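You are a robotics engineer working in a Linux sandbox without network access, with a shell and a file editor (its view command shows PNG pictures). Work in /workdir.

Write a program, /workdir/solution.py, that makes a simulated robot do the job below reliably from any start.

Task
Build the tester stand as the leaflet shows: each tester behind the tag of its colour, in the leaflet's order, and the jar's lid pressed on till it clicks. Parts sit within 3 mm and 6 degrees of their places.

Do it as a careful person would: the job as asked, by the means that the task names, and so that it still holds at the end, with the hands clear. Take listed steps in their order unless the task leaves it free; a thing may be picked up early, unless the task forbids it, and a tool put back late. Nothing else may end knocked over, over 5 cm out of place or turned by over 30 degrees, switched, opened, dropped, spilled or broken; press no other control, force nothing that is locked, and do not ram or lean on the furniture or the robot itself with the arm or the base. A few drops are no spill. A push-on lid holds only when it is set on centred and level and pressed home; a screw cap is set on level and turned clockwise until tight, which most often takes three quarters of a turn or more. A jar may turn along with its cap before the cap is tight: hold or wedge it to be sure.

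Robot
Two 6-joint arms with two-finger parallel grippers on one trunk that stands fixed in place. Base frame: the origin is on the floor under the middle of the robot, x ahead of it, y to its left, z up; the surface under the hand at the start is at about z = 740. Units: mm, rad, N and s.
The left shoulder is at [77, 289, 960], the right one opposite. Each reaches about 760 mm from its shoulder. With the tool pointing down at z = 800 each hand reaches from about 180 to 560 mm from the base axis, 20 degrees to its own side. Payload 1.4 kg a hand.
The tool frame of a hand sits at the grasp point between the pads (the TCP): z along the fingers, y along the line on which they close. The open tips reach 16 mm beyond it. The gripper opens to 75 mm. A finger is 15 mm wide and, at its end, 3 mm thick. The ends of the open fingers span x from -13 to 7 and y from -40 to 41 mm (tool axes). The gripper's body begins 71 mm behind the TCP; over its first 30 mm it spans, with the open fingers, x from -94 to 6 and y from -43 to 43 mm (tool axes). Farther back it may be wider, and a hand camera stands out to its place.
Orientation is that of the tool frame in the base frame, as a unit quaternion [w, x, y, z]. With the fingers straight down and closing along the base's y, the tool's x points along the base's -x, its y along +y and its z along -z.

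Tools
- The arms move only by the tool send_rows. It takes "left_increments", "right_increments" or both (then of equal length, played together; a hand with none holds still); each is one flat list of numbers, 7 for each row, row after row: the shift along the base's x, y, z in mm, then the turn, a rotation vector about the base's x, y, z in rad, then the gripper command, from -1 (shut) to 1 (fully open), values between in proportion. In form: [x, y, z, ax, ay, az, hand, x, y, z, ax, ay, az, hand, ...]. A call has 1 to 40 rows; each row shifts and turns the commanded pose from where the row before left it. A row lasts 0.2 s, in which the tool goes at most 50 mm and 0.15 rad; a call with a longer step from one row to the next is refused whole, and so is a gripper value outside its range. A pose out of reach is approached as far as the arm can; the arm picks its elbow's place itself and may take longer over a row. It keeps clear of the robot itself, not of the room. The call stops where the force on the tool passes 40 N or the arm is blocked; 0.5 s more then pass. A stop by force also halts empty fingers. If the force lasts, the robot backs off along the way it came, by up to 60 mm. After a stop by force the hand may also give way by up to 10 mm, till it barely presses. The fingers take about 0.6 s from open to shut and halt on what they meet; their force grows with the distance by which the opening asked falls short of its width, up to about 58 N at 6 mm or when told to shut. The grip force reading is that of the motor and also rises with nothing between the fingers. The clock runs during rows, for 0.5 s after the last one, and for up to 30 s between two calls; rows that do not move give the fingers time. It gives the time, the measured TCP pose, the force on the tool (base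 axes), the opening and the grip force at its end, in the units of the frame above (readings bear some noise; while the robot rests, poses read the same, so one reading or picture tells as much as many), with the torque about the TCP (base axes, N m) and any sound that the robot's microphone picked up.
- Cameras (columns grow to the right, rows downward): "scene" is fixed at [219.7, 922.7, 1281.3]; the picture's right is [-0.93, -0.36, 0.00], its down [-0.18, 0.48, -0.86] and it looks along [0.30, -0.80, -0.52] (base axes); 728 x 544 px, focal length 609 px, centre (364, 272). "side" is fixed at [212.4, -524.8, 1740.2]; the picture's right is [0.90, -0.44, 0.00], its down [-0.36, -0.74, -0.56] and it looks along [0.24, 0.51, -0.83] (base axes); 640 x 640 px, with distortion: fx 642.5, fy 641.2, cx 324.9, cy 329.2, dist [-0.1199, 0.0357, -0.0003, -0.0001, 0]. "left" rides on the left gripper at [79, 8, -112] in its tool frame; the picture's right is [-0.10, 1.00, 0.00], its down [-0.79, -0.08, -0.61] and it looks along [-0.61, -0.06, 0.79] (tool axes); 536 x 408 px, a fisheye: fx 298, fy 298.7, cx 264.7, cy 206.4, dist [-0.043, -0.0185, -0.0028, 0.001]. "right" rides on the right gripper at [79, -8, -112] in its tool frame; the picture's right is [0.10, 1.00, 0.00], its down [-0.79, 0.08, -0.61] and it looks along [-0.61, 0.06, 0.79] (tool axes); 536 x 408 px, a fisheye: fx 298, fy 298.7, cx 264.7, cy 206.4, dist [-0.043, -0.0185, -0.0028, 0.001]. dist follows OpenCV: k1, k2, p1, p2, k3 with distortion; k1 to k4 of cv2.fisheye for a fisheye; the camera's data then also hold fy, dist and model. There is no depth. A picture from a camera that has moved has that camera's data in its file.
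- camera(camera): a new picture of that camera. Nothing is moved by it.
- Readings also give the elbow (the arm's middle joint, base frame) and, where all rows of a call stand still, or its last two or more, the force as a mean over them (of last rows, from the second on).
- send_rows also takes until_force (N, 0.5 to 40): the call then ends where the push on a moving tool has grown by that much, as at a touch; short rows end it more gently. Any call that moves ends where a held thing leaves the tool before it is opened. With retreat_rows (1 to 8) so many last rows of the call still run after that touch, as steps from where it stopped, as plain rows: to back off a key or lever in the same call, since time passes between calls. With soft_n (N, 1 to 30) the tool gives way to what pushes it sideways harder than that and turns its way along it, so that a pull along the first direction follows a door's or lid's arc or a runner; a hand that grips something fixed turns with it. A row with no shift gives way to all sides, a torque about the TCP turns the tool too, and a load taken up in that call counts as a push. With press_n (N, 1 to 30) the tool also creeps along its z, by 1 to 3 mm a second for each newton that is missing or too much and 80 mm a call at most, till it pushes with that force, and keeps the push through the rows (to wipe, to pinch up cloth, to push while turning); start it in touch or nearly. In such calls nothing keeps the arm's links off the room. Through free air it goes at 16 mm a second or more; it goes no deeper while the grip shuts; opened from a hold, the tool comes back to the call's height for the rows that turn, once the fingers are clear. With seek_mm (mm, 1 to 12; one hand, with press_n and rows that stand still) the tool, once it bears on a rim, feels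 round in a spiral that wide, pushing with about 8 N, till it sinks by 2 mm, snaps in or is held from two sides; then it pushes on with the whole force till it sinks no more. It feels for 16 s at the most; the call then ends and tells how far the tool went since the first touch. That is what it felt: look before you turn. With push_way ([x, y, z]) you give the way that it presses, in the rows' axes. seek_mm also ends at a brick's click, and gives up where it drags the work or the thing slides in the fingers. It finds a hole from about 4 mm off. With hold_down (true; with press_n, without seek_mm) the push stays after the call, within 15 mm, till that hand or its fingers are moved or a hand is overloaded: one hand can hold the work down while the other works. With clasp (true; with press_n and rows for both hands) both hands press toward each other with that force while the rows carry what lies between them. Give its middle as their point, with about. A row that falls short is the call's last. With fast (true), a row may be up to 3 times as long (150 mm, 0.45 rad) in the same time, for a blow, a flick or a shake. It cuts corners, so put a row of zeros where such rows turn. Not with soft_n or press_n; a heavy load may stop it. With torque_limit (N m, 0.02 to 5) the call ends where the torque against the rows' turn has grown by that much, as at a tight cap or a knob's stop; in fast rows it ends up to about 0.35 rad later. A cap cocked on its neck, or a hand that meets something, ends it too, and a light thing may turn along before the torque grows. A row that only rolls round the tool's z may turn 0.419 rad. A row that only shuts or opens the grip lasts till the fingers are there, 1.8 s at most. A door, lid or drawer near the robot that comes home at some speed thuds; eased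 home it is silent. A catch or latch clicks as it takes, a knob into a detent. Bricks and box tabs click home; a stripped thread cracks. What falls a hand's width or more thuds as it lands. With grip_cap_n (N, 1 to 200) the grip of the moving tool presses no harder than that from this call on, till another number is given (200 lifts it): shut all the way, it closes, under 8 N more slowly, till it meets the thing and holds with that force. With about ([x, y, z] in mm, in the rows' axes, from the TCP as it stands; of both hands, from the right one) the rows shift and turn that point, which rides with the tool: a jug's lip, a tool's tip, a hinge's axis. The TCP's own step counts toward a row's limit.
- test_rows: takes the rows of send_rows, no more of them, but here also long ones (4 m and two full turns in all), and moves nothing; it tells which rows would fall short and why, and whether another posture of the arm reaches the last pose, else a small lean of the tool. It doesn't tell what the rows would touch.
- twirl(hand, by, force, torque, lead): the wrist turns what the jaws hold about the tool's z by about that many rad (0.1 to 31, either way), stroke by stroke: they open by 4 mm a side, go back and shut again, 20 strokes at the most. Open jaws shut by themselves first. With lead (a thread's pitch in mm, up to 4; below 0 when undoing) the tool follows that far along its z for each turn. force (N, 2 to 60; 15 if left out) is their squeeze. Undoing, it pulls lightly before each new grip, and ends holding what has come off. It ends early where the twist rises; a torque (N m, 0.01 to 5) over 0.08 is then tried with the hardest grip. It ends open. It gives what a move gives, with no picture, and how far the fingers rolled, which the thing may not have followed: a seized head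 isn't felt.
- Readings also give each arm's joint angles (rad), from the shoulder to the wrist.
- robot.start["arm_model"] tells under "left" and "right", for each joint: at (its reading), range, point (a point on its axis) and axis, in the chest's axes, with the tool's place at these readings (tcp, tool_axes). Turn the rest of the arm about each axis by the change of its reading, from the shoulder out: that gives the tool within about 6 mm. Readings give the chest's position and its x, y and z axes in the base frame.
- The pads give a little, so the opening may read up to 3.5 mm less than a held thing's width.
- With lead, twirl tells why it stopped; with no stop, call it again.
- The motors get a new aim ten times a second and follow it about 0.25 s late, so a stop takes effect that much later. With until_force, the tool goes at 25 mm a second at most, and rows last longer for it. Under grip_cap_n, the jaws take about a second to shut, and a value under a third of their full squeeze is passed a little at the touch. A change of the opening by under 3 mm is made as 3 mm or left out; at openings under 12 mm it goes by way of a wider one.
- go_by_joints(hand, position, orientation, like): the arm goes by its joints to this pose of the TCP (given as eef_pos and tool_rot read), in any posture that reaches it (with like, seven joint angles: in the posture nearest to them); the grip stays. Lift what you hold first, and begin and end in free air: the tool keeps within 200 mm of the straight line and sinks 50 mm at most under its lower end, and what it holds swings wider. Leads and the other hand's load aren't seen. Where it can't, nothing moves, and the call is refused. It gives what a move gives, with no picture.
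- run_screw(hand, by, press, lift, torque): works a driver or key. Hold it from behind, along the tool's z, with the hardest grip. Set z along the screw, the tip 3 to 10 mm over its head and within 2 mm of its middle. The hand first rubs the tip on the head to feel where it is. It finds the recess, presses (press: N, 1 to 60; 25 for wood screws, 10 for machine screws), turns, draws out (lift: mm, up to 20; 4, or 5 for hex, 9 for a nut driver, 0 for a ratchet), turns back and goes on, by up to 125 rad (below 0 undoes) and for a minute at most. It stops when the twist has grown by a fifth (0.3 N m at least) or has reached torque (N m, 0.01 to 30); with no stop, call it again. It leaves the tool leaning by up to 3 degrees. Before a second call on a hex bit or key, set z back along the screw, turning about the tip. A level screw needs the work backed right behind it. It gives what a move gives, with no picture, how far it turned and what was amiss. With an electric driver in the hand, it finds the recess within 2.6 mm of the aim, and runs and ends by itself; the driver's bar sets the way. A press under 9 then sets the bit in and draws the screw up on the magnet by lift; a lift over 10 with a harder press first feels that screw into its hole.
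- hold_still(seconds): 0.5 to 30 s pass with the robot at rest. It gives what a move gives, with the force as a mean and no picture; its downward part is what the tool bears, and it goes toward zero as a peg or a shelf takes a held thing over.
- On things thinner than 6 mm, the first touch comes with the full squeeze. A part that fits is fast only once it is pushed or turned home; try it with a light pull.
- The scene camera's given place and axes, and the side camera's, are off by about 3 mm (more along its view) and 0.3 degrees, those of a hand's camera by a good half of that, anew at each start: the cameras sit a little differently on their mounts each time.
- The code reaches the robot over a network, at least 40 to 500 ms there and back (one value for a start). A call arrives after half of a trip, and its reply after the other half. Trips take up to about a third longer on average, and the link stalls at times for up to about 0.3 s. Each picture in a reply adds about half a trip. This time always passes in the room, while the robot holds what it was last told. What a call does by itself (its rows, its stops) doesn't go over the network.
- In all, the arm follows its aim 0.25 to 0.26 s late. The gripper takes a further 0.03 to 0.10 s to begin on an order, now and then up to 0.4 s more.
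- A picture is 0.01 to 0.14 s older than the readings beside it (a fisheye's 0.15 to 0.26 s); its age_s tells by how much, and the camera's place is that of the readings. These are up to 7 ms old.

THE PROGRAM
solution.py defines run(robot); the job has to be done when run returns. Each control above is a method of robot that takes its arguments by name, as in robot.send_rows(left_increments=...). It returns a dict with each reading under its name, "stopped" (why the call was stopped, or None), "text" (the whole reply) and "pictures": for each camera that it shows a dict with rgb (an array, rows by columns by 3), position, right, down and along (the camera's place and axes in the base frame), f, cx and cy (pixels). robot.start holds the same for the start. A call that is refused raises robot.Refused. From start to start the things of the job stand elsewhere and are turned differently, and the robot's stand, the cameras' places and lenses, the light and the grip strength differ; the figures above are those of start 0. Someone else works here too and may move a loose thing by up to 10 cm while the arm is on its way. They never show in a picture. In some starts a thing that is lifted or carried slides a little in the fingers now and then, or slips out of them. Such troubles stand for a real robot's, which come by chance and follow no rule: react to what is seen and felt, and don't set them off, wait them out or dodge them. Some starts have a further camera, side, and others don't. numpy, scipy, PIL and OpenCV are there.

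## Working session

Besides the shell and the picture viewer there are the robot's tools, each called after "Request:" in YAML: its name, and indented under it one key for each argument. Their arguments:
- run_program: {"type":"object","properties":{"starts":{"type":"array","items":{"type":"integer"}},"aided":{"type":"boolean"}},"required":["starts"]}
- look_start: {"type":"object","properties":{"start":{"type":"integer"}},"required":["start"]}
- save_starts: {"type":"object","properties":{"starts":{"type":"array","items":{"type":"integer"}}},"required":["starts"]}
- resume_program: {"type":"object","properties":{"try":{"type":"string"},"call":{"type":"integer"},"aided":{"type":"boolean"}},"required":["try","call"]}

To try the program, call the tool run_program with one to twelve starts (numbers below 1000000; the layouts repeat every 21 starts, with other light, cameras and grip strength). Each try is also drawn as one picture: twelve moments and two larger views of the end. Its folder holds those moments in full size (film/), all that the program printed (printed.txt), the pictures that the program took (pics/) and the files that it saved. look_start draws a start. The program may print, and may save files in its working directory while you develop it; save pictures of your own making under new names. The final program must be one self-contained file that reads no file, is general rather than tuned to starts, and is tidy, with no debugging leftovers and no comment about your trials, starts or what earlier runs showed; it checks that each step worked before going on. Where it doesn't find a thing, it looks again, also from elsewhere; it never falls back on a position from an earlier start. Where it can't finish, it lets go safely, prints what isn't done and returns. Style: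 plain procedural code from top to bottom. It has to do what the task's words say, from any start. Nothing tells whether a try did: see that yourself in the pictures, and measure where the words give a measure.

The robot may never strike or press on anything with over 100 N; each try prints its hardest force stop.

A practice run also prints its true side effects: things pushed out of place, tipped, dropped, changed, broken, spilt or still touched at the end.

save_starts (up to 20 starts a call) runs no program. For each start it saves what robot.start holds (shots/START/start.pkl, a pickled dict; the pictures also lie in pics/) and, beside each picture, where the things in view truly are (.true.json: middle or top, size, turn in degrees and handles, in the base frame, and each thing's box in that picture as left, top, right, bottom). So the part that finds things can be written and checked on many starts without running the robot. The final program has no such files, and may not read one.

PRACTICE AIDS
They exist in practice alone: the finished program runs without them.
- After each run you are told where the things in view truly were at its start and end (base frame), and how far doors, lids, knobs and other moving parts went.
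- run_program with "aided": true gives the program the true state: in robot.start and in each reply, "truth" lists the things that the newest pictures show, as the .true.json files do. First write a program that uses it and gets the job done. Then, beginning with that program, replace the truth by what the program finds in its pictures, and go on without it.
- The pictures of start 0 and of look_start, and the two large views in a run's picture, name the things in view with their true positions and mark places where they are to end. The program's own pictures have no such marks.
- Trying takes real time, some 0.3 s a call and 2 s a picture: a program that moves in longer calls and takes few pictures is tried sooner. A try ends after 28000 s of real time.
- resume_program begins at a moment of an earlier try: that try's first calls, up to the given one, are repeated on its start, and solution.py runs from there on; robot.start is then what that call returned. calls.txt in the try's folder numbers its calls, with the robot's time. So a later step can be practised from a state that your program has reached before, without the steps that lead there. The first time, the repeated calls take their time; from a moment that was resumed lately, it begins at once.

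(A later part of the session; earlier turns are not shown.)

```bash
cd /workdir && cat src/p4_arm.py src/p5_find.py
```

```text
# --------------------------------------------------------------- clearance
# For this the arm is a cloud of balls: rows of x, y, z and radius.

def finger_balls():
    balls = []
    for z in (13.5, 9, 4, -2, -9, -17, -27, -38, -50):
        inner, outer, back = (np.interp(z, FINGER[:, 0], FINGER[:, k]) for k in (1, 2, 3))
        r = (outer - inner) / 2
        count = 2 + int((6.5 - back - 2 * r) / max(5, 1.5 * r))
        balls += [(x, inner + r, z, r) for x in np.linspace(back + r, 6.5 - r, count)]
    return np.array(balls + [(x, 14, -62, 11) for x in range(-84, 0, 16)])


FINGER_BALLS = finger_balls()
BODY_BALLS = np.array([(x, y, -78, 16) for x in (-79, -55, -32, -9) for y in (-29, -10, 10, 29)]
                      + [(-45, 0, z, 40) for z in (-112, -140, -170)])
CAMERA_BALLS = np.array([(x, 8, -135 + x / 7, 7) for x in range(0, 75, 12)] + [(87, 8, -119, 17)])
FURNITURE = [(shape([box((-300, 184), span(500), (849, 922), 'dark'),
                     box((-300, 110), span(500), (700, 855), 'dark'),
                     *(cylinder(77, y, (900, 1060), 55, 'dark') for y in span(289))]), np.eye(4)),
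             (shape([box((0, 200), span(330), (0, 330), 'paper')]), shift(720, 120, TABLE) @ turn(y=28))]
UNKNOWN = shape([box((300, 900), span(700), (TABLE, 915), 'table')]), np.eye(4)


def held(hand):
    return next((name for name in things() if NODES[name]['parent'] == hand), None)


def arm_balls(hand, q, opening=None, load=True):
    T, _, points = chain(hand, q)
    finger = FINGER_BALLS + [0, (ARM[hand]['opening'] if opening is None else opening) / 2, 0, 0]
    mirror = np.array([1, -1, 1, 1])
    balls = [finger, finger * mirror, BODY_BALLS, CAMERA_BALLS * (1 if hand == 'left' else mirror)]
    if load and held(hand):
        node = NODES[held(hand)]
        balls.append(np.insert(apply(node['T'], node['shape']['skin']), 3, 1.0, axis=1))
    balls = np.vstack(balls)
    balls[:, :3] = apply(T, balls[:, :3])
    links = np.vstack([np.linspace(points[1], points[2], 6)[4], np.linspace(points[2], points[3], 7), points[4]])
    return np.vstack([balls, np.insert(links, 3, 46.0, axis=1)])


def obstacles(*but):
    """What the arms keep clear of; while a tall thing isn't found, that is the whole table."""
    unknown = [UNKNOWN] * any(NODES[name]['lost'] for name in ('plinth', *STOCK))
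    return FURNITURE + unknown + [(NODES[name]['shape'], where(name)) for name in things()
                                  if name not in but and lineage(name)[-1] not in HANDS]


def gap(balls, items, most=50.0):
    """The least room between the balls and the items or the table."""
    centres, radii = balls[:, :3], balls[:, 3]
    least = min(most, (centres[:, 2] - radii).min() - TABLE)
    for form, W in items:
        local = (centres - W[:3, 3]) @ W[:3, :3]
        near = norm(local - np.clip(local, form['low'], form['high'])) - radii < least
        for solid in form['solids'] if near.any() else []:
            least = min(least, (distance(solid, local[near]) - radii[near]).min())
    return least


def ball_gap(a, b):
    squares = (a[:, :3] ** 2).sum(1)[:, None] + (b[:, :3] ** 2).sum(1) - 2 * a[:, :3] @ b[:, :3].T
    return (np.sqrt(np.maximum(squares, 0)) - a[:, 3:] - b[:, 3]).min()


def other(hand):
    return HANDS[1 - HANDS.index(hand)]


def room_along(hand, path):
    items, rest = obstacles(), arm_balls(other(hand), joints(other(hand)))
    clouds = [arm_balls(hand, q) for q in path]
    return np.array([min(gap(balls, items, 30), ball_gap(balls, rest) - 15) for balls in clouds])


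# ------------------------------------------------------------------ motion

STIFFNESS = np.array([80, 80, 80, 10, 10, 10]) * 1000.0
WEIGHT = dict(side=0.9, step=0.9, board=0.6, tester=0.5, cup=0.8, jar=0.6)


class Trouble(Exception):
    """A step that did not work."""


def take_readings(reply):
    ROBOT['reply'] = reply
    if any(sound in str(reply.get('heard')) for sound in ('snap', 'click')):
        ROBOT['clicked'] = True
    for hand, arm in ARM.items():
        w, *v = reply[hand + '_tool_rot']
        arm['pose'] = pose(reply[hand + '_eef_pos'], rot(2 * np.arctan2(norm(v), w) * unit(v)))
        angles = np.array(reply[hand + '_joint angles'])[JOINTS]
        arm['read'] = solve(hand, offset(hand) @ arm['pose'], angles, arm['stops'])[0]
        arm['opening'] = reply[hand + '_opening']


def connect(robot):
    """Sets up the arms and the cameras from the first readings."""
    start = robot.start
    ROBOT.update(link=robot, fixed=[camera for camera in start['pictures'] if camera not in HANDS])
    chest = pose(start['chest position'], np.array(start['chest axes']).T)
    for hand in HANDS:
        model = start['arm_model'][hand]
        u, _, v = np.linalg.svd(np.array(model['tool_axes']).T)
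        ARM[hand] = dict(
            chest=chest, tool=pose(model['tcp'], u @ v), base=apply(chest, model['point'][0]),
            axis=unit(np.array(model['axis'])[JOINTS]), point=np.array(model['point'])[JOINTS],
            at=np.array(model['at'])[JOINTS], range=np.array(model['range'])[JOINTS].T,
            sag=np.zeros(6), lag=np.array([4.5, 15.5, 6, 7, 9, 6]) / 1000, grip=1.0)
        ARM[hand]['stops'] = ARM[hand]['range'] + [[-0.2], [0.2]]
        put('mount ' + hand, None, chest, spread(12, 12, 12, 0.01, 0.01, 0.01))
        put(hand, None, np.zeros(6), np.diag(np.radians([1.2, 0.7, 0.7, 3, 3, 3]) ** 2))
    take_readings(start)
    for hand, arm in ARM.items():
        arm.update(command=arm['pose'], looked=arm['read'])
        constrain((twist(shift(*-arm['pose'][:3, 3])) @ leverage(hand))[:3], np.zeros(3), [6, 6, 6])
    for camera, pic in start['pictures'].items():
        if camera in HANDS:
            ARM[camera]['bracket'] = inv(ARM[camera]['pose']) @ camera_pose(pic)
            put('camera ' + camera, camera, ARM[camera]['bracket'], spread(2, 2, 2, 0.25, 0.25, 0.25))
            fit(dict(pic, node='camera ' + camera), [camera + ' +', camera + ' -'])
        else:
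            put('camera ' + camera, None, camera_pose(pic), spread(3, 3, 5, 0.35, 0.35, 0.35))


def check_hold(hand):
    """Notes when what the hand held has slipped out."""
    arm, name = ARM[hand], held(hand)
    if name and arm['opening'] < 0.8 * arm['hold'] - 0.5:
        W = where(name)
        put(name, None, shift(*W[:2, 3], TABLE) @ turn(z=yaw_of(W)), on_surface(1, 1))
        NODES[name]['lost'] = True
        raise Trouble(f'the {name} slipped out of the fingers')


def last_aim(reply, aims):
    """The pose that a hand is left commanded to after rows that led through these aims."""
    short = re.search(r'row (\d+): .*?short by ([\d.]+) mm and ([\d.]+) rad', reply['text'])
    if not short:
        return aims[-1]
    end, before = aims[int(short[1])], aims[int(short[1]) - 1]
    missed = float(short[2]) + 3 * np.degrees(float(short[3]))
    return blend(end, before, min(1, missed / (np.dot(apart(end, before), (1, 3)) + 1e-6)))


def send(hand, commands, grips=None, **options):
    """Plays joint commands, one to a row. Returns whether all of them ran."""
    arm, rows, aims = ARM[hand], [], [ARM[hand]['command']]
    low, high = arm['range'] + [[0.02, 0.02, 0.4, 0.02, 0.02, 0.02], [-0.02] * 6]
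    for q, grip in zip(commands, grips or itertools.repeat(arm['grip'])):
        A, B = aims[-1], inv(offset(hand)) @ chain(hand, np.clip(q, low, high))[0]
        step = np.r_[B[:3, 3] - A[:3, 3], rotvec(B[:3, :3] @ A[:3, :3].T)]
        count = 1 + int(max(norm(step[:3]) / 49, norm(step[3:]) / 0.148))
        rows += [[*(step / count).tolist(), float(grip)]] * count
        aims += [blend(A, B, (k + 1) / count) for k in range(count)]
    for first in range(0, len(rows), 40):
        reply = ROBOT['link'].send_rows(**{hand + '_increments': sum(rows[first:first + 40], [])}, **options)
        take_readings(reply)
        arm['command'] = arm['pose'] if reply['stopped'] else last_aim(reply, aims[first:first + 41])
        arm['grip'] = rows[first:first + 40][-1][-1]
        check_hold(hand)
        if reply['stopped'] or 'short' in reply['text']:
            return False
    return True


def spring(hand, q, force, point=None):
    """The command's offset that makes the tool push with a force at a point."""
    return jacobian(hand, q, point)[1][:3].T @ force / STIFFNESS


def bearing_load(hand, q):
    name = held(hand)
    if not name:
        return 0.0
    node = NODES[name]
    middle = apply(chain(hand, q)[0] @ node['T'], (node['shape']['low'] + node['shape']['high']) / 2)
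    return spring(hand, q, WEIGHT.get(name.split()[0], 0.0) * UP, middle)


def drive(hand, path, offsets=None):
    """Follows true joint angles. In free air (no offsets) it learns the joints' lag."""
    arm, commands = ARM[hand], []
    way, mark = np.zeros(6), joints(hand)
    for k, q in enumerate(path):
        moves = abs(q - mark) > 0.0012
        way, mark = np.where(moves, np.sign(q - mark), way), np.where(moves, q, mark)
        commands.append(q - NODES[hand]['T'] + arm['sag'] + arm['lag'] * way + bearing_load(hand, q)
                        + (0 if offsets is None else offsets[k]))
    done = send(hand, commands)
    if done and offsets is None:
        short = np.clip(path[-1] - joints(hand), -0.02, 0.02) * abs(way)
        arm['sag'] = np.clip(arm['sag'] + 0.3 * short, -0.03, 0.03)
        arm['lag'] = np.clip(arm['lag'] + 0.06 * short * way, 0.002, 0.03)
    return done


def eased(count):
    return (1 - np.cos(np.pi * np.arange(1, count + 1) / count)) / 2


def joint_path(hand, poses):
    path = [joints(hand)]
    for T in poses:
        path.append(solve(hand, T, path[-1])[0])
    return path[1:]


def glide(hand, goal, step=12.0):
    """Moves the tool along a straight line."""
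    start = where(hand)
    mm, degrees = apart(start, goal)
    count = 1 + int(max(mm / step, degrees / 4))
    return drive(hand, joint_path(hand, [blend(start, goal, f) for f in eased(count)]))


def settle(hand, goal, within=1.0, tries=3):
    """Closes in on a goal and returns whether it came near. A hand that is held up learns nothing."""
    arm, goal = ARM[hand], nearest(hand, goal)
    learned = dict(sag=arm['sag'], lag=arm['lag'])
    for _ in range(tries):
        mm, degrees = apart(where(hand), goal)
        if mm < within and degrees < 0.7 * within:
            break
        glide(hand, goal)
    near = apart(where(hand), goal)[0] < within + 4.5
    if not near:
        arm.update(learned)
    return near


def joint_leg(hand, a, b, speed=1.0):
    ends = [chain(hand, a + f * (b - a))[0] for f in (0, 0.5, 1)]
    mm, degrees = np.add(apart(*ends[:2]), apart(*ends[1:]))
    return [a + f * (b - a) for f in eased(2 + int(max(mm / 28, degrees / 5) / speed))]


def raised(hand, q, height, draw):
    """The posture q lifted to a height, and drawn in by draw or as far as that needs."""
    T = chain(hand, q)[0]
    inward = unit((ARM[hand]['base'] - T[:3, 3]) * [1, 1, 0])
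    for back in draw + np.array([0, 20, 50, 100]):
        lifted, miss = solve(hand, pose(max(0, height - T[2, 3]) * UP + back * inward) @ T, q)
        if miss < 1 and slack(hand, lifted) > 0:
            break
    return lifted


def route(hand, goal):
    """The best way to a pose over whatever is between, and the room (mm) that it has to spare."""
    start, (end, miss) = joints(hand), solve(hand, goal)
    if miss > 45:
        return -100.0, []
    ends = np.array([where(hand)[:3, 3], goal[:3, 3]])
    routes = []
    for rise, draw in itertools.product((0, 40, 80, 130, 180, 240, 300), (0, 120, -80)):
        stops = [start, *(raised(hand, q, ends[:, 2].min() + rise, draw) for q in (start, end)), end]
        legs = [(a, b) for a, b in zip(stops, stops[1:]) if abs(a - b).max() > 0.003] or [(start, end)]
        path = [start] + [q for a, b in legs for q in joint_leg(hand, a, b)]
        room, at = room_along(hand, path), np.array([chain(hand, q)[0][:3, 3] for q in path])
        needed = np.minimum(28, (room[[0, -1]] - 4 + 0.15 * norm(at[:, None] - ends)).min(1))
        routes.append(((room - needed).min(), path[1:]))
        if routes[-1][0] >= 0:
            break
    return max(routes, key=lambda option: option[0])


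def travel(hand, goal):
    spare, path = route(hand, goal)
    if spare < 0:log('tight route',hand,round(spare,1))
    if spare < -16:
        raise Trouble(f'the {hand} hand has no free way')
    if not drive(hand, path) and apart(where(hand), goal)[0] > 40:
        raise Trouble(f'the {hand} hand was stopped on its way')


def set_fingers(hand, opening, **options):
    """Takes the strain off the arm, then moves the fingers."""
    arm = ARM[hand]
    rest = arm['read'] + arm['sag']
    grip = min(1.0, opening / 37.5 - 1)
    send(hand, [rest] * 3, [arm['grip'], grip, grip], **options)


# ---------------------------------------------------------- finding things

STOCK = {
    'left tray': {'side 1': (-55, 45, 90), 'side 2': (-55, 88, 90), 'board': (0, 0, 0)},
    'right tray': {
        'tester purple': (-70, 0, 0), 'tester red': (0, 0, 0), 'tester green': (70, 0, 0),
        'tester orange': (-70, 60, 0), 'tester yellow': (0, 60, 0), 'tester blue': (70, 60, 0),
        'tag red': (-70, -114, 0), 'tag green': (0, -114, 0), 'tag orange': (70, -114, 0),
        'tag yellow': (-70, -154, 0), 'tag purple': (0, -154, 0), 'tag blue': (70, -154, 0)}}
SOCKET_FLOOR, TRAY_FLOOR = 8.0, 6.0
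ROUND = ('tester', 'cup', 'jar', 'lid')


def kind_of(name):
    return name.split()[0]


def declare_things():
    """Makes a node for each thing; none of them is found yet."""
    for name in ('right tray', 'left tray', 'plinth', 'jar', 'lid', 'cup', 'step 1', 'step 2'):
        put(name, None, shift(z=TABLE), on_surface(1, 1))
        NODES[name].update(lost=True, seen=False)
    for tray, parts in STOCK.items():
        for name, (x, y, yaw) in parts.items():
            put(name, tray, shift(x, y, SOCKET_FLOOR) @ turn(z=yaw), spread(0.4, 0.4, 0.2, 0.3, 0.3, 0.3), True)


def over(name, points, margin=0.0):
    """Which points of the table lie under a thing."""
    local, form = apply(inv(where(name)), np.c_[points, np.full(len(points), TABLE)]), NODES[name]['shape']
    return ((local > form['low'] - margin) & (local < form['high'] + margin))[:, :2].all(1)


def floor_under(points, name):
    """What a thing would stand on at these points: a tray, the table (None), or 'taken'."""
    floors = np.full(len(points), None)
    for tray in STOCK:
        if tray in things() and tray != name:
            floors[over(tray, points)] = 'taken' if name in ('plinth', *STOCK) else tray
    for thing in things():
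        if thing not in STOCK and name not in lineage(thing) and lineage(thing)[-1] not in HANDS:
            floors[over(thing, points, 10)] = 'taken'
    return floors


def height_of(floor):
    return TABLE + TRAY_FLOOR * (floor in STOCK)


def alone(name, floor):
    """The scenery with nothing but a thing on its floor."""
    return {key: (NODES[key]['shape'], where(key)) for key in family(name) + [floor] * bool(floor)}


def guesses(pic, name, centre, reach, postures):
    """Likely poses of a thing within a box, best first, by a coarse match of its edges."""
    form, C = NODES[name]['shape'], where(pic['node'])
    step = np.clip(norm(form['high'] - form['low']) / 28, 3.5, 9)
    grid = np.stack(np.meshgrid(*(np.arange(c - r, c + r + 1, step) for c, r in zip(centre, reach))), -1).reshape(-1, 2)
    floors, rays = floor_under(grid, name), np.c_[grid, np.full(len(grid), TABLE + form['high'][2] / 2 + 6)] - C[:3, 3]
    shown = inside(pic, project(pic, rays @ C[:3, :3]), -30) & (unit(rays) @ C[:3, 2] > 0.4) & (floors != 'taken')
    if kind_of(name) in ROUND:
        shown &= cast(scenery().values(), C[:3, 3], unit(rays))[0] > norm(rays) - 20
    tiles = (grid - grid[0]) // (0.4 * np.median(norm(rays))) @ [1, 100] + 0.5 * floors.astype(bool)
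    memory, found = remember(), []
    for tile in np.unique(tiles[shown]):
        mine = shown & (tiles == tile)
        floor = floors[mine][0]
        spots = np.c_[grid[mine], np.full(mine.sum(), height_of(floor))]
        middle = spots[norm(spots - spots.mean(0)).argmin()]
        blur = float(np.clip(round(0.7 * step * pic['f'] / norm(middle - C[:3, 3])), 1.5, 7))
        for posture in postures:
            NODES[name].update(parent=None, T=pose(middle) @ posture, lost=False)
            s = edge_samples(dict(pic, wide=True), family(name), alone(name, floor), 4.0)
            if len(s['item']) < 8:
                continue
            s = subset(s, np.argsort(-s['sure'] * RNG.random(len(s['sure'])))[:90])
            points = (apply(inv(C), s['point']) + ((spots - middle) @ C[:3, :3])[:, None]).astype(np.float32)
            pixels = project(pic, points)
            score = edge_scores(pic, s, pixels, blur) * inside(pic, pixels).mean(1)
            found += [(score[k], pose(spots[k]) @ posture) for k in np.argsort(-score)[:12] if score[k] > 0.25]
    restore(memory)
    best = []
    for _, W in sorted(found, key=lambda guess: -guess[0]):
        if len(best) < 6 and all(max(apart(W, V)[0] / (3 * step), apart(W, V)[1] / 20) > 1 for V in best):
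            best.append(W)
    return best


def standing(name, yaws=(-180, 180)):
    step = 360 if kind_of(name) in ROUND else 5
    return [turn(z=yaw) for yaw in np.arange(*yaws, step)]


def try_guess(pic, name, W):
    """Fits a lost thing from a guess. Returns how sure the find is, the filter's state and how well it fits."""
    memory, share = remember(), 0.0
    rise = W[2, 3] - height_of(floor_under(W[None, :2, 3], name)[0])
    for _ in range(2):
        restore(memory)
        floor, flat = floor_under(W[None, :2, 3], name)[0], np.kron(np.eye(2), W[:3, :3].T)
        if floor == 'taken':
            return 0.0, memory, 0.0
        W = pose((*W[:2, 3], height_of(floor) + rise), W[:3, :3])
        put(name, floor, inv(where(floor)) @ W, flat @ on_surface(6, 4) @ flat.T)
        NODES[name].update(lost=False, seen=True)
        share, W = fit(pic, family(name), 0.3), where(name)
        if share < 0.3:
            break
    shown = len(edge_samples(pic, family(name), scenery())['item'])
    whole = len(edge_samples(dict(pic, wide=True), family(name), alone(name, floor))['item'])
    state = remember()
    restore(memory)
    log('   guess', name, six(W)[[0, 1, 5]].round(), round(share, 2), shown, whole)
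    return share * min(1, shown / max(0.65 * whole, 50)), state, share


def turn_if_reversed(pic, name):
    """A step or the plinth looks nearly the same when turned round; this keeps the better way."""
    if kind_of(name) not in ('plinth', 'step'):
        return False
    ahead, reverse = (try_guess(pic, name, where(name) @ turn(z=yaw)) for yaw in (0, 180))
    if reverse[0] > max(ahead[0], 0.6):
        restore(reverse[1])
    return reverse[0] > max(ahead[0], 0.6)


def search(pic, name, guessed):
    """Tries poses for a lost thing. If none is sure, it returns those that deserve a closer look."""
    outcomes = []
    for W in guessed:
        outcomes.append(try_guess(pic, name, W))
        if outcomes[-1][0] > 0.88:
            break
    sure, state, _ = max(outcomes, key=lambda outcome: outcome[0], default=(0, None, 0))
    if sure > 0.78:
        restore(state)
        turn_if_reversed(pic, name)
        return []
    return [where(state[1][name]['parent']) @ state[1][name]['T']
            for _, state, share in sorted(outcomes, key=lambda outcome: -outcome[2]) if share > 0.64]


def hunting_grounds(name):
    """The middle and the half size of the parts of the table where a thing is looked for, in turn."""
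    x, y, *reach = {'right tray': (590, -220, 100, 170), 'left tray': (560, 420, 100, 170),
                    'plinth': (500, 100, 130, 180)}.get(name, (420, 380, 190, 200))
    if name not in ('plinth', *STOCK) and kind_of(name) != 'step':
        tray = 'left tray' if name == 'cup' or name in STOCK['left tray'] else 'right tray'
        (x, y), reach = where(tray)[:2, 3], (170, 150)
    grounds = [(*where(name)[:2, 3], 125, 125)] * NODES[name]['seen'] + [(x, y, *reach)]
    return np.reshape(grounds + [(480, y, 280, 220) for y in sorted((-320, 80, 480), key=lambda v: abs(v - y))], (-1, 2, 2))


def look_at_spot(spot, half, stay):
    camera = min(HANDS, key=lambda hand: norm(spot - ARM[hand]['base']) + 1000 * bool(held(hand)))
    watch(camera, spot + list(itertools.product((-half, 0, half), (-half, 0, half), [0])), stay=stay, slant=1.2)
    return look(camera)


def find(name):
    """Looks for a lost thing with the fixed cameras, and with a hand's from several places."""
    postures, checked = standing(name, (-120, -59) if name in STOCK else (-180, 180)), []
    views = [(0, 0), *ROBOT['fixed'], (-0.6, -0.4), (0.3, 0.6), (0.3, -0.6)]
    if kind_of(name) not in ROUND:
        views.sort(key=lambda view: view not in ROBOT['fixed'])
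    for (centre, reach), view in itertools.product(hunting_grounds(name), views):
        if view in ROBOT['fixed']:
            pic = look(view)
        else:
            pic = look_at_spot(np.r_[centre + view * reach, TABLE + 15], 90, -1 if any(view) else 0.03)
        hints = search(pic, name, [where(name)] * NODES[name]['seen'] + guesses(pic, name, centre, reach, postures))
        for W in hints[:2]:
            if NODES[name]['lost'] and all(apart(W, V)[0] > 15 for V in checked):
                checked.append(W)
                search(look_at_spot(W[:3, 3] + 15 * UP, 45, -1), name, [W])
        if not NODES[name]['lost']:
            return


def find_lost(*needed):
    """Finds these things and what they stand on, where they are lost."""
    for name in [link for name in needed for link in lineage(name)[::-1]]:
        if NODES[name]['lost']:
            find(name)
        if NODES[name]['lost']:
            raise Trouble(f'the {name} cannot be found')


def expect(camera, name):
    """Looks at a thing; if it, or what it stands on, is not where it was, that counts as lost."""
    pic, root = look(camera, name, SHIFTS), lineage(name)[-1]
    if UNSEEN < pic['share'][name] < 0.5:
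        NODES[root if root in pic['astray'] else name]['lost'] = True
        raise Trouble(f'the {name} is not where it was')
    return pic
```

```bash
cd /workdir && cat src/p6_plan.py src/p7_hand.py
```

```text
# ------------------------------------------------------- places and grasps

SLOT_FLOOR, WELL_FLOOR, TAG_FLOOR, TESTER_FLOOR = 8.0, 11.0, 7.0, 4.0


def build_order():
    """The leaflet's steps: the part, the hand, what it goes into and its place there."""
    jobs = [('side 1', 'left', 'plinth', shift(95, 28, SLOT_FLOOR)),
            ('side 2', 'left', 'plinth', shift(-95, 28, SLOT_FLOOR)),
            ('step 1', 'left', 'plinth', shift(0, -7, SLOT_FLOOR + 42)),
            ('step 2', 'left', 'plinth', shift(0, 43, SLOT_FLOOR + 76)),
            ('board', 'left', 'plinth', shift(0, 78, SLOT_FLOOR + 127))]
    for kind, y, z in (('tag', -16.2, TAG_FLOOR), ('tester', 7, TESTER_FLOOR)):
        jobs += [(f'{kind} {colour}', 'right', f'step {2 - k // 3}', shift(58 * (k % 3 - 1), y, z))
                 for k, colour in enumerate(COLOURS)]
    return jobs + [('cup', 'left', 'plinth', shift(-84, -65, WELL_FLOOR)),
                   ('jar', 'right', 'plinth', shift(84, -65, WELL_FLOOR)),
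                   ('lid', 'right', 'jar', shift(z=36))]


BASES = {name: base for name, _, base, _ in build_order()}
PLACES = {name: place for name, _, _, place in build_order()}
FRAME = ('side 1', 'side 2', 'step 1', 'step 2', 'board')
WIDTH = dict(side=20, step=48, board=4, tag=36, tester=18, cup=40, jar=40, lid=42)
PICK_ROOM, PLACE_ROOM = 15, 9


# How each kind of part enters its seat: the corner that leads, the tilt about
# x and y that puts it lowest, how far from the rim it is aimed, the depth.
ENTRY = dict(
    side=((4, 60), (-3, 6), (-3, -3.5), 20 - SLOT_FLOOR),
    step=((95, 0), (0, 3), (0, -1), 14),
    board=((0, -2), (8, 0), (0, 3.5), 28),
    tag=((18, 1.5), (-12, 5), (-3.5, -3.5), 16 - TAG_FLOOR),
    tester=((0, -12.4), (10, 0), (0, 4.5), 16 - TESTER_FLOOR),
    cup=((20, 0), (0, 6), (-5, 0), 20 - WELL_FLOOR),
    jar=((0, 20), (-6, 0), (0, -5), 20 - WELL_FLOOR),
    lid=((0, 20), (-6, 0), (0, 4), 6))


def frame_lean():
    """By how much (rad) the sides lean along the plinth."""
    return np.mean([rotvec(NODES[name]['T'][:3, :3])[1] for name in FRAME[:2]])


def sway(name):
    """How far (mm) a part of the frame moves along the plinth as the sides lean by one rad."""
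    return PLACES[name][2, 3] - SLOT_FLOOR if name in FRAME else 0.0


def frame_play(name):
    return 0.08 * sway(name)


def seat_of(name):
    """Where a part goes, with the things that carry it as they stand."""
    return where(BASES[name]) @ shift(x=sway(name) and sway(name) * frame_lean()) @ PLACES[name]


def entry_pose(name, height, tilted=1.0, inside=1.0):
    """The part on its way in, with its leading corner at a height over the seat's floor."""
    corner, tilt, inset, _ = ENTRY[kind_of(name)]
    return (seat_of(name) @ shift(*np.add(corner, np.multiply(inset, inside)), height)
            @ turn(*np.multiply(tilt, tilted)) @ shift(*np.negative(corner)))


def ideal_seat(name):
    return where(name) if name == 'plinth' else ideal_seat(BASES[name]) @ PLACES[name]


def grasps(kind):
    """Tool poses in a part's frame, each with a cost."""
    if kind == 'side':
        return [(shift(0, 50, z) @ pointing(heading, tilt), abs(z - 108) / 10 + abs(tilt - 30) / 10)
                for heading in (0, 180) for z in (108, 122, 136) for tilt in range(20, 71, 10)]
    if kind == 'step':
        return [(turn(z=heading) @ shift(x, 0, 19) @ pointing(0, tilt), abs(x) / 10 + abs(tilt - 15) / 10)
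                for heading in (0, 180) for x in (-20, 0) for tilt in (-10, 0, 15, 25, 35)]
    if kind == 'board':
        return [(turn(z=heading) @ shift(x, 0, 48) @ pointing(0, tilt), abs(x) / 15 + abs(tilt - 10) / 10)
                for heading in (0, 180) for x in (0, 20, 40, 60) for tilt in (0, 4, 8, 13, 20)]
    if kind == 'tag':
        return [(shift(z=28) @ pointing(heading, tilt), abs(tilt - 20) / 10)
                for heading in (90, -90) for tilt in (0, 10, 20, 30, 40, 50)]
    height, best = dict(tester=(71, 25), cup=(48, 20), jar=(31, 15), lid=(18.5, 0))[kind]
    return [(shift(x=-2 - tilt / 10 if kind == 'lid' else -3, z=min(height, 76 - tilt / 6)) @ pointing(0, tilt),
             abs(tilt - best) / 10) for tilt in range(0, 61, 10)]


def backed_off(T, mm):
    """A tool pose drawn back, half along the fingers and half upward."""
    return pose(mm * unit(UP - T[:3, 2])) @ T


def merit(hand, T, opening, items):
    """How comfortably the hand reaches a pose: below zero, it does not."""
    heading = np.degrees(np.arctan2(-T[0, 1], T[1, 1]))
    off = abs(wrap(heading - bearing(hand, T[:3, 3])))
    if off > 125:
        return -100.0
    q, miss = solve(hand, T)
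    if miss > 22:
        return -30 - miss
    (back, back_miss), (lifted, lift_miss) = solve(hand, backed_off(T, 30), q), solve(hand, shift(z=25) @ T, q)
    free = min(slack(hand, posture) for posture in (q, back, lifted))
    balls = np.vstack([arm_balls(hand, posture, opening, False) for posture in (q, back)])
    tips = (balls[:, :3] - T[:3, 3]) @ T[:3, 2] > -5
    room = min(gap(balls[~tips], items, 14) - 3, 3 * gap(balls[tips], items, 4))
    strain = 0.7 * miss + 0.1 * (back_miss + lift_miss) + 8 * max(0, 0.9 - back[2], 0.9 - q[2]) + off / 100
    return min(room, 60 * free, 10) + 2 * min(room, 0) - strain


def best_turn(hand, name, poses, grasp, room=PICK_ROOM):
    """The merit of holding a part at some poses with a grasp, and the turn that a round one gets for it."""
    kind, items, best = kind_of(name), obstacles(name), (-1000.0, 0.0)
    ahead = bearing(hand, poses[0][:3, 3]) - yaw_of(poses[0] @ grasp @ turn(y=180))
    for spin in ahead + np.arange(-120, 121, 12) if kind in ROUND else [0.0]:
        worst = 100.0
        for W in poses:
            if worst > best[0]:
                worst = min(worst, merit(hand, W @ turn(z=spin) @ grasp, WIDTH[kind] + room, items))
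        best = max(best, (worst, spin))
    return best


def placing(hand, name, grasp):
    return best_turn(hand, name, [seat_of(name), entry_pose(name, min(12, ENTRY[kind_of(name)][3]))], grasp, PLACE_ROOM)


def choose_grasp(hand, name, daring):
    """A grasp with which a part can be both picked and placed, and its merit; daring shuffles the choice."""
    options = []
    for grasp, cost in grasps(kind_of(name)):
        at_pick, spin = best_turn(hand, name, [where(name)], grasp)
        at_place = placing(hand, name, grasp)[0] if at_pick > -30 else -50
        score = min(at_pick, at_place) + 0.2 * max(at_pick, at_place) - cost + daring * RNG.normal()
        options.append((score, turn(z=spin) @ grasp, min(at_pick, at_place)))
    return max(options, key=lambda option: option[0])[1:]


def floor_map(outlines):
    """For each 2 mm of the table, how far (mm) it lies outside these outlines and inside the table's edge."""
    free = np.zeros((640, 500), np.uint8)
    free[10:-10, 60:358] = 1
    for outline in outlines:
        cv2.fillConvexPoly(free, cv2.convexHull(((outline[:, :2] + (0, 560)) / 2).astype(np.int32)), 0)
    return 2 * (cv2.distanceTransform(free, cv2.DIST_L2, 5) - cv2.distanceTransform(1 - free, cv2.DIST_L2, 5))


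def room_at(field, points):
    column, row = np.clip((points[:, :2] + (0, 560)) / 2, 0, (499, 639)).astype(int).T
    return field[row, column]


def free_places(hand, name):
    """Poses on the table or a tray that are clear of all else, the handiest for a hand first."""
    solids = [apply(W, skin(solid)) for form, W in obstacles(name)[1:] for solid in form['solids']]
    field = floor_map([solid for solid in solids if solid[:, 2].max() > TABLE + TRAY_FLOOR + 1.5])
    yaws, places = (0,) if kind_of(name) in ROUND else range(-180, 180, 15), []
    for angle, r, yaw in itertools.product(range(-75, 76, 5), range(240, 481, 20), yaws):
        W = shift(*ARM[hand]['base'][:2]) @ turn(z=angle) @ shift(x=r) @ turn(z=yaw)
        outline = apply(W, NODES[name]['shape']['skin'])
        room = min(room_at(field, outline).min(), outline[:, 0].min() - 200, 45)
        if room > 12:
            W[2, 3] = height_of(floor_under(W[None, :2, 3], name)[0])
            places.append((room - abs(r - 380) / 10 - norm(W[:2, 3] - where(name)[:2, 3]) / 30, W))
    return [W for _, W in sorted(places, key=lambda place: -place[0])]


def choose_place(helper, hand, name, holds):
    """Where a helper sets a part down so that a hand can take it on, and with which of some grasps."""
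    onward = sorted(grasps(kind_of(name)), key=lambda option: option[1] - placing(hand, name, option[0])[0])[:3]
    best = -20.0, None, None
    for W in free_places(hand, name)[:40 if kind_of(name) in ROUND else 600]:
        down, hold = max(((best_turn(helper, name, [W], hold)[0], hold) for hold in holds), key=lambda option: option[0])
        if down > best[0]:
            up = max(best_turn(hand, name, [W], grasp)[0] for grasp, _ in onward)
            best = max(best, (min(down, up), hold, W), key=lambda option: option[0])
        if best[0] > 4:
            break
    if best[1] is None:
        raise Trouble(f'there is no room to set the {name} down')
    return best[1:]


def choose_relay(hand, name):
    """The helper, the grasp and the place for moving a part that lies awkwardly."""
    picks = [(*best_turn(helper, name, [where(name)], grasp), helper, grasp, cost)
             for helper in HANDS for grasp, cost in grasps(kind_of(name))]
    picks.sort(key=lambda pick: pick[4] - pick[0])
    helper = picks[0][2]
    holds = [turn(z=spin) @ grasp for _, spin, who, grasp, _ in picks[:3] if who == helper]
    return helper, *choose_place(helper, hand, name, holds)


# ---------------------------------------------------------------- handling

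def park(hand):
    side = 1 if hand == 'left' else -1
    goal = shift(330, 420 * side, 1000) @ pointing(0, 0)
    if apart(where(hand), goal)[0] > 60:
        travel(hand, goal)


def view_merit(hand, T, points, busy, slant):
    """How well a hand at T sees points past the balls of the busy arm; slant is the cost of a flat view."""
    q, miss = solve(hand, T)
    if miss > 1 or slack(hand, q) < 0.1:
        return -10.0
    balls, C = arm_balls(hand, q), T @ NODES['camera ' + hand]['T']
    room = min(gap(balls, obstacles(), 40), ball_gap(balls, busy) - 25)
    rays, ranges, centres = unit(points - C[:3, 3]), norm(points - C[:3, 3]), busy[:, :3] - C[:3, 3]
    along = rays @ centres.T
    hidden = ((norm(centres) ** 2 - along ** 2 < busy[:, 3] ** 2) & (along < ranges[:, None] - 10)).any(1)
    fingers = [(SHAPES['finger +'], T @ shift(y=37)), (SHAPES['finger -'], T @ shift(y=-37)), (SHAPES['palm'], T)]
    hidden |= cast(obstacles() + fingers, C[:3, 3], rays)[0] < ranges - 10
    hidden |= (abs(rays @ C[:3, 0]) > 0.68) | (abs(rays @ C[:3, 1]) > 0.58)
    return 1 - hidden.mean() - ranges.mean() / 700 - slant * (1 + rays[:, 2].mean()) + min(room - 35, 0) / 15


def watch(hand, points, busy_poses=(), stay=0.12, slant=0.0):
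    """Puts a free hand where its camera sees points, clear of the other hand's poses."""
    worker, middle = other(hand), points.mean(0)
    postures = [solve(worker, T)[0] for T in busy_poses] or [joints(worker)]
    busy = np.vstack([arm_balls(worker, q, load=False) for q in postures])
    options = [(view_merit(hand, where(hand), points, busy, slant) + stay, None)]
    for off, tilt, far in itertools.product(range(-60, 61, 20), (0, 15, 30, 45), (220, 280, 350, 430)):
        T = pointing(bearing(hand, middle) + off, tilt)
        T[:3, 3] = middle - apply(T, NODES['camera ' + hand]['T'][:3, 3] + far * unit([-0.27, 0, 1]))
        options.append((view_merit(hand, T, points, busy, slant), T))
    for score, T in sorted(options, key=lambda option: -option[0])[:8]:
        spare, path = (0, []) if T is None else route(hand, T)
        log('watch', hand, round(score, 2), None if T is None else six(T), round(spare))
        if spare > -6:
            if path:
                drive(hand, path)
            break
    if ARM[hand]['opening'] < 70:
        set_fingers(hand, 75)


def grip(hand, name, grasp, opening, width, hover=18):
    """Closes the fingers gently on a thing; grasp is the tool's pose in the thing's frame."""
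    travel(hand, backed_off(where(name) @ grasp, hover + 25))
    if turn_if_reversed(expect(hand, name), name):
        raise Trouble(f'the {name} lies the other way round')
    if abs(ARM[hand]['opening'] - opening) > 2:
        set_fingers(hand, opening)
    glide(hand, backed_off(where(name) @ grasp, hover))
    expect(hand, name)
    settle(hand, backed_off(where(name) @ grasp, hover))
    glide(hand, where(name) @ grasp, 6)
    if name != 'plinth':
        before=inv(where(name) @ grasp) @ where(hand)
        look(hand, name, SHIFTS[:2])
        log('relook', six(before)[:3], six(inv(where(name) @ grasp) @ where(hand))[:3])
    if settle(hand, where(name) @ grasp, 3.5, 2):
        set_fingers(hand, 0, grip_cap_n=14)
    log('shut', six(inv(where(name) @ grasp) @ where(hand)), ARM[hand]['opening'])
    ARM[hand]['hold'] = ARM[hand]['opening']
    if not max(1.0, width - 4) < ARM[hand]['hold'] < width + 2:
        let_go(hand, opening)
        loosen(name, freedom(name, 4))
        raise Trouble(f'the fingers missed the {name}')


def squeeze(hand):
    set_fingers(hand, 0, grip_cap_n=200)


def let_go(hand, opening):
    set_fingers(hand, opening)
    glide(hand, backed_off(where(hand), 50), 8)


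def squared(name, grasp):
    """Notes that the fingers have centred and squared a part."""
    A = twist(grasp)
    loosen(name, A @ spread(0.5, 1, 0.5, 3, 1, 2) @ A.T)
    H, E = np.zeros((3, len(BELIEF['cov']))), NODES[name]['T'] @ grasp
    H[:, NODES[name]['states']] = twist(inv(grasp))[[1, 3, 5]]
    constrain(H, -np.r_[E[1, 3], rotvec(E[:3, :3])[[0, 2]]], [0.4, 0.012, 0.03])


HOVER = dict(side=30, step=22, board=30, tag=22, tester=28, cup=35, jar=30, lid=18)


def pick(hand, name, grasp):
    kind = kind_of(name)
    log('PICK', hand, name, grasp[:3, 3], np.degrees(np.arccos(-grasp[2, 2])).round())
    askew = solve(hand, shift(z=10) @ where(name) @ grasp)[1] > 5
    grip(hand, name, grasp, WIDTH[kind] + PICK_ROOM, WIDTH[kind], HOVER[kind])
    hang(name, hand)
    if not askew:
        squeeze(hand)
    glide(hand, shift(z=ENTRY[kind][3] + 14) @ where(hand), 5)
    if askew:
        squeeze(hand)
    squared(name, grasp)


def set_down(hand, name, W):
    """Stands a held part on the table or a tray, at the pose W."""
    ROBOT['spin'] = best_turn(hand, name, [W], inv(NODES[name]['T']))[1]
    travel(hand, tool_for(name, shift(z=35) @ W))
    look(hand, name, SHIFTS)
    glide(hand, tool_for(name, shift(z=5) @ W), 6)
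    settle(hand, tool_for(name, shift(z=5) @ W), 2, 2)
    play(hand, name, [(5, W, -1.5 * UP, (0, 0, 0)), (2, W, -1.5 * UP, (0, 0, 0))])
    set_fingers(hand, 0)
    floor = next((tray for tray in STOCK if W[2, 3] > TABLE and over(tray, W[None, :2, 3])[0]), None)
    W = shift(*where(name)[:2, 3], W[2, 3]) @ turn(z=yaw_of(where(name)))
    put(name, floor, inv(where(floor)) @ W, on_surface(3, 2))
    let_go(hand, WIDTH[kind_of(name)] + PLACE_ROOM)


def take(hand, name, daring):
    """Picks a part up. One that lies awkwardly for its place is first set down elsewhere."""
    grasp, ease = choose_grasp(hand, name, daring)
    log('ease', round(ease, 1))
    if ease < -8 and kind_of(name) in ('step', *ROUND) and NODES[name]['parent'] != BASES[name]:
        helper, grasp, W = choose_relay(hand, name)
        log('RELAY', helper, six(where(name)), six(W))
        park(other(helper))
        pick(helper, name, grasp)
        set_down(helper, name, W)
        park(other(hand))
        grasp, _ = choose_grasp(hand, name, 0)
    pick(hand, name, grasp)


def unsteady_frame(degrees):
    """The sides have play in their slots, and the whole frame can lean with them."""
    mode = np.zeros(len(BELIEF['cov']))
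    for name in FRAME:
        if NODES[name]['parent'] == 'plinth':
            mode[NODES[name]['states']] = sway(name), 0, 0, 0, kind_of(name) == 'side', 0
            loosen(name, spread(0.1, 0.05, 0.02, 0.02, 0.2 * (kind_of(name) == 'side'), 0.02))
    BELIEF['cov'] += np.outer(mode, mode) * np.radians(degrees) ** 2


def note_seated(name):
    """Puts a part in its seat, with the play that it has there."""
    wobble = dict(tag=2.0, tester=1.5, cup=1.0, jar=1.0).get(kind_of(name), 0.2)
    put(name, BASES[name], inv(where(BASES[name])) @ seat_of(name),
        spread(0.4, 0.3, 0.1, wobble, 0.3 + wobble / 2, 0.3), True)


def tool_for(name, W):
    return W @ turn(z=ROBOT['spin']) @ inv(NODES[name]['T'])


def play(hand, name, keys):
    """Leads a held part through keys: rows, pose, force and the point it acts at (seat's axes)."""
    seat, poses, forces, points = seat_of(name), [], [], []
    last = (where(name) @ turn(z=-ROBOT['spin']), np.zeros(3), np.array(keys[0][3], float))
    for rows, W, force, point in keys:
        for f in np.arange(1, rows + 1) / rows:
            poses.append(blend(last[0], W, f))
            forces.append(seat[:3, :3] @ (last[1] + f * (force - last[1])))
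            points.append(apply(poses[-1], last[2] + f * (point - last[2])))
        last = W, np.array(force, float), np.array(point, float)
    path = joint_path(hand, [tool_for(name, W) for W in poses])
    return drive(hand, path, [spring(hand, *row) for row in zip(path, forces, points)])


def seat_error(name):
    return inv(seat_of(name)) @ where(name) @ turn(z=-ROBOT['spin'])


def proud(name):
    """How far (mm) the highest part of a thing's foot is above its seat."""
    form = NODES[name]['shape']
    foot = form['skin'][form['skin'][:, 2] < form['low'][2] + 0.1]
    return apply(seat_error(name), foot)[:, 2].max() - form['low'][2]


def circling(name, push):
    """Keys that work a part home: it is rocked, and drawn round in circles as wide as the frame's play."""
    form, keys = NODES[name]['shape'], []
    play_x, rock = frame_play(name) + 2 * (name in FRAME[2:]), np.minimum(3, 90 / form['high'][1::-1])
    for a in np.radians(np.arange(180, 720, 90)):
        W = seat_of(name) @ shift(x=play_x * np.cos(a)) @ turn(*rock * (np.sin(a), np.cos(a)))
        keys.append((3 + int(play_x / 4), W, (2.5 * np.cos(a), 2 * np.sin(a), -push), (0, 0, 0)))
    return keys


def aim(hand, name):
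    """Brings a held part just over its seat, by the pictures of both hands; returns whether it got there.

    A step comes in from the front, as there is no room behind it.
    """
    depth, standoff = ENTRY[kind_of(name)][3], 16 * (kind_of(name) == 'step')
    above = tool_for(name, entry_pose(name, depth + 31) @ shift(y=-standoff))
    travel(hand, above if solve(hand, above)[1] < 1 else shift(z=-13) @ above)
    loosen(name, spread(0.5, 0.5, 0.5, 0.5, 0.5, 0.5))
    before=NODES[name]['T']
    look(hand, name, SHIFTS)
    log('inhand', six(inv(before)@NODES[name]['T']))
    glide(hand, tool_for(name, entry_pose(name, depth + 6) @ shift(y=-0.4 * standoff)), 6)
    pics = [look(hand, name, SHIFTS), look(other(hand), name)]
    if all('plinth' in pic['astray'] for pic in pics):
        NODES['plinth']['lost'] = True
        raise Trouble('the stand is not where it was')
    near = settle(hand, tool_for(name, entry_pose(name, depth + 5)), 0.8)
    log('aimed', six(inv(entry_pose(name, depth + 5)) @ where(name) @ turn(z=-ROBOT['spin'])))
    return near


def press_lid(hand):
    """Presses the lid on, harder each time, and returns whether it has clicked."""
    for force in (10, 18, 26, 33):
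        if ROBOT['clicked']:
            break
        level = seat_of('lid') @ shift(z=seat_error('lid')[2, 3]), -force * UP, (0, 0, 0)
        play(hand, 'lid', [(6, *level), (4, *level)])
        log('press', force, six(seat_error('lid')), ROBOT['reply'][hand + '_contact_force'])
    return ROBOT['clicked']


def feel_in(hand, name):
    """Sets the leading corner down, draws it against the rim, then rights the part and presses it."""
    corner, _, inset, depth = ENTRY[kind_of(name)]
    lead, bias = np.r_[corner, 0], -2.0 * np.r_[np.sign(inset), 0]
    home = seat_of(name), -3 * UP, (0, 0, 0)
    rim = depth - 10 * (name == 'board')
    keys = [(4, entry_pose(name, depth - 2), (0, 0, 0), lead), (2, entry_pose(name, rim - 2), -2.0 * UP, lead)]
    if kind_of(name) == 'tag':
        give = pose(where('plinth')[:3, 0] * frame_play(BASES[name]))
        keys += [(4, entry_pose(name, rim - 3, 1, (1, 0)), (0, 2, -2), lead),
                 (3, entry_pose(name, rim - 4, (0.4, 1), (1, 0)), (0, 1, -2), lead),
                 (6, give @ entry_pose(name, rim - 4, (0.3, 1), 0), (3.5, 0.5, -1.5), lead),
                 (5, give @ entry_pose(name, depth / 3, 0, 0), (2, 0, -2.5), 0.5 * lead)]
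    else:
        keys += [(5, entry_pose(name, rim - 3, 1, 0), bias - 2.0 * UP, lead),
                 (6, entry_pose(name, depth / 3, 0, 0), 0.5 * bias - 2.5 * UP, 0.5 * lead)]
    play(hand, name, keys + [(3, *home)])
    log('pressed', six(seat_error(name)), proud(name).round(1))
    if name == 'lid':
        return press_lid(hand)
    for push in (3, 6, 9):
        astray = kind_of(name) == 'tag' and abs(seat_error(name)[1, 3]) > 4
        if astray or proud(name) < (1 if push == 3 else 2.2) or (push > 3 and proud(name) > rim - 2):
            break
        play(hand, name, [(1, *home), *circling(name, push), (3, *home)])
        log('wiggled', six(seat_error(name)), proud(name).round(1))
    off = abs(seat_error(name)[:2, 3]) - (10 + frame_play(name), 6 if kind_of(name) in ('tag', 'board') else 14)
    return -5 < proud(name) < 3.5 and off.max() < 0


def insert(hand, name):
    depth, skin_points = ENTRY[kind_of(name)][3], NODES[name]['shape']['skin']
    ROBOT['spin'] = placing(hand, name, inv(NODES[name]['T']))[1]
    hover, ROBOT['clicked'] = entry_pose(name, depth + 6), False
    watch(other(hand), apply(hover, skin_points[skin_points[:, 2] < 20]),
          [tool_for(name, shift(z=z) @ hover) for z in (-depth, 40)])
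    for _ in range(3):
        near = aim(hand, name)
        checkpoint(name + ' aim')
        if near and feel_in(hand, name):
            play(hand, name, [(4, ideal_seat(name) @ shift(z=seat_error(name)[2, 3]), -0.5 * UP, (0, 0, 0))])
            return
        set_fingers(hand, 0)
        glide(hand, shift(z=max(10, depth + 10 - seat_error(name)[2, 3])) @ where(hand), 5)
        unsteady_frame(2)
    raise Trouble(f'the {name} does not go in')


def sits(hand, name):
    """Whether the pictures show a part in its seat. A doubt has to hold from a second place."""
    for again in (False, True):
        if again:
            watch(hand, apply(seat_of(name), NODES[name]['shape']['skin']), stay=-1, slant=0.5)
        note_seated(name)
        unsteady_frame(2)
        shares = look(other(hand), name)['share'][name], look(hand, name, SHIFTS)['share'][name]
        log('DONE', name, six(seat_error(name)), 'lean', np.degrees(frame_lean()).round(1), true_error(name))
        if max(shares) > 0.58 and norm(seat_error(name)[:2, 3]) < 3 and proud(name) < 2.8:
            return True
    NODES[name]['lost'] = max(shares) <= 0.58
    return False


def release(hand, name):
    set_fingers(hand, 0)
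    log('relaxed', six(seat_error(name)))
    note_seated(name)
    let_go(hand, WIDTH[kind_of(name)] + PLACE_ROOM)
    if not sits(hand, name):
        raise Trouble(f'the {name} does not sit in its place')
```

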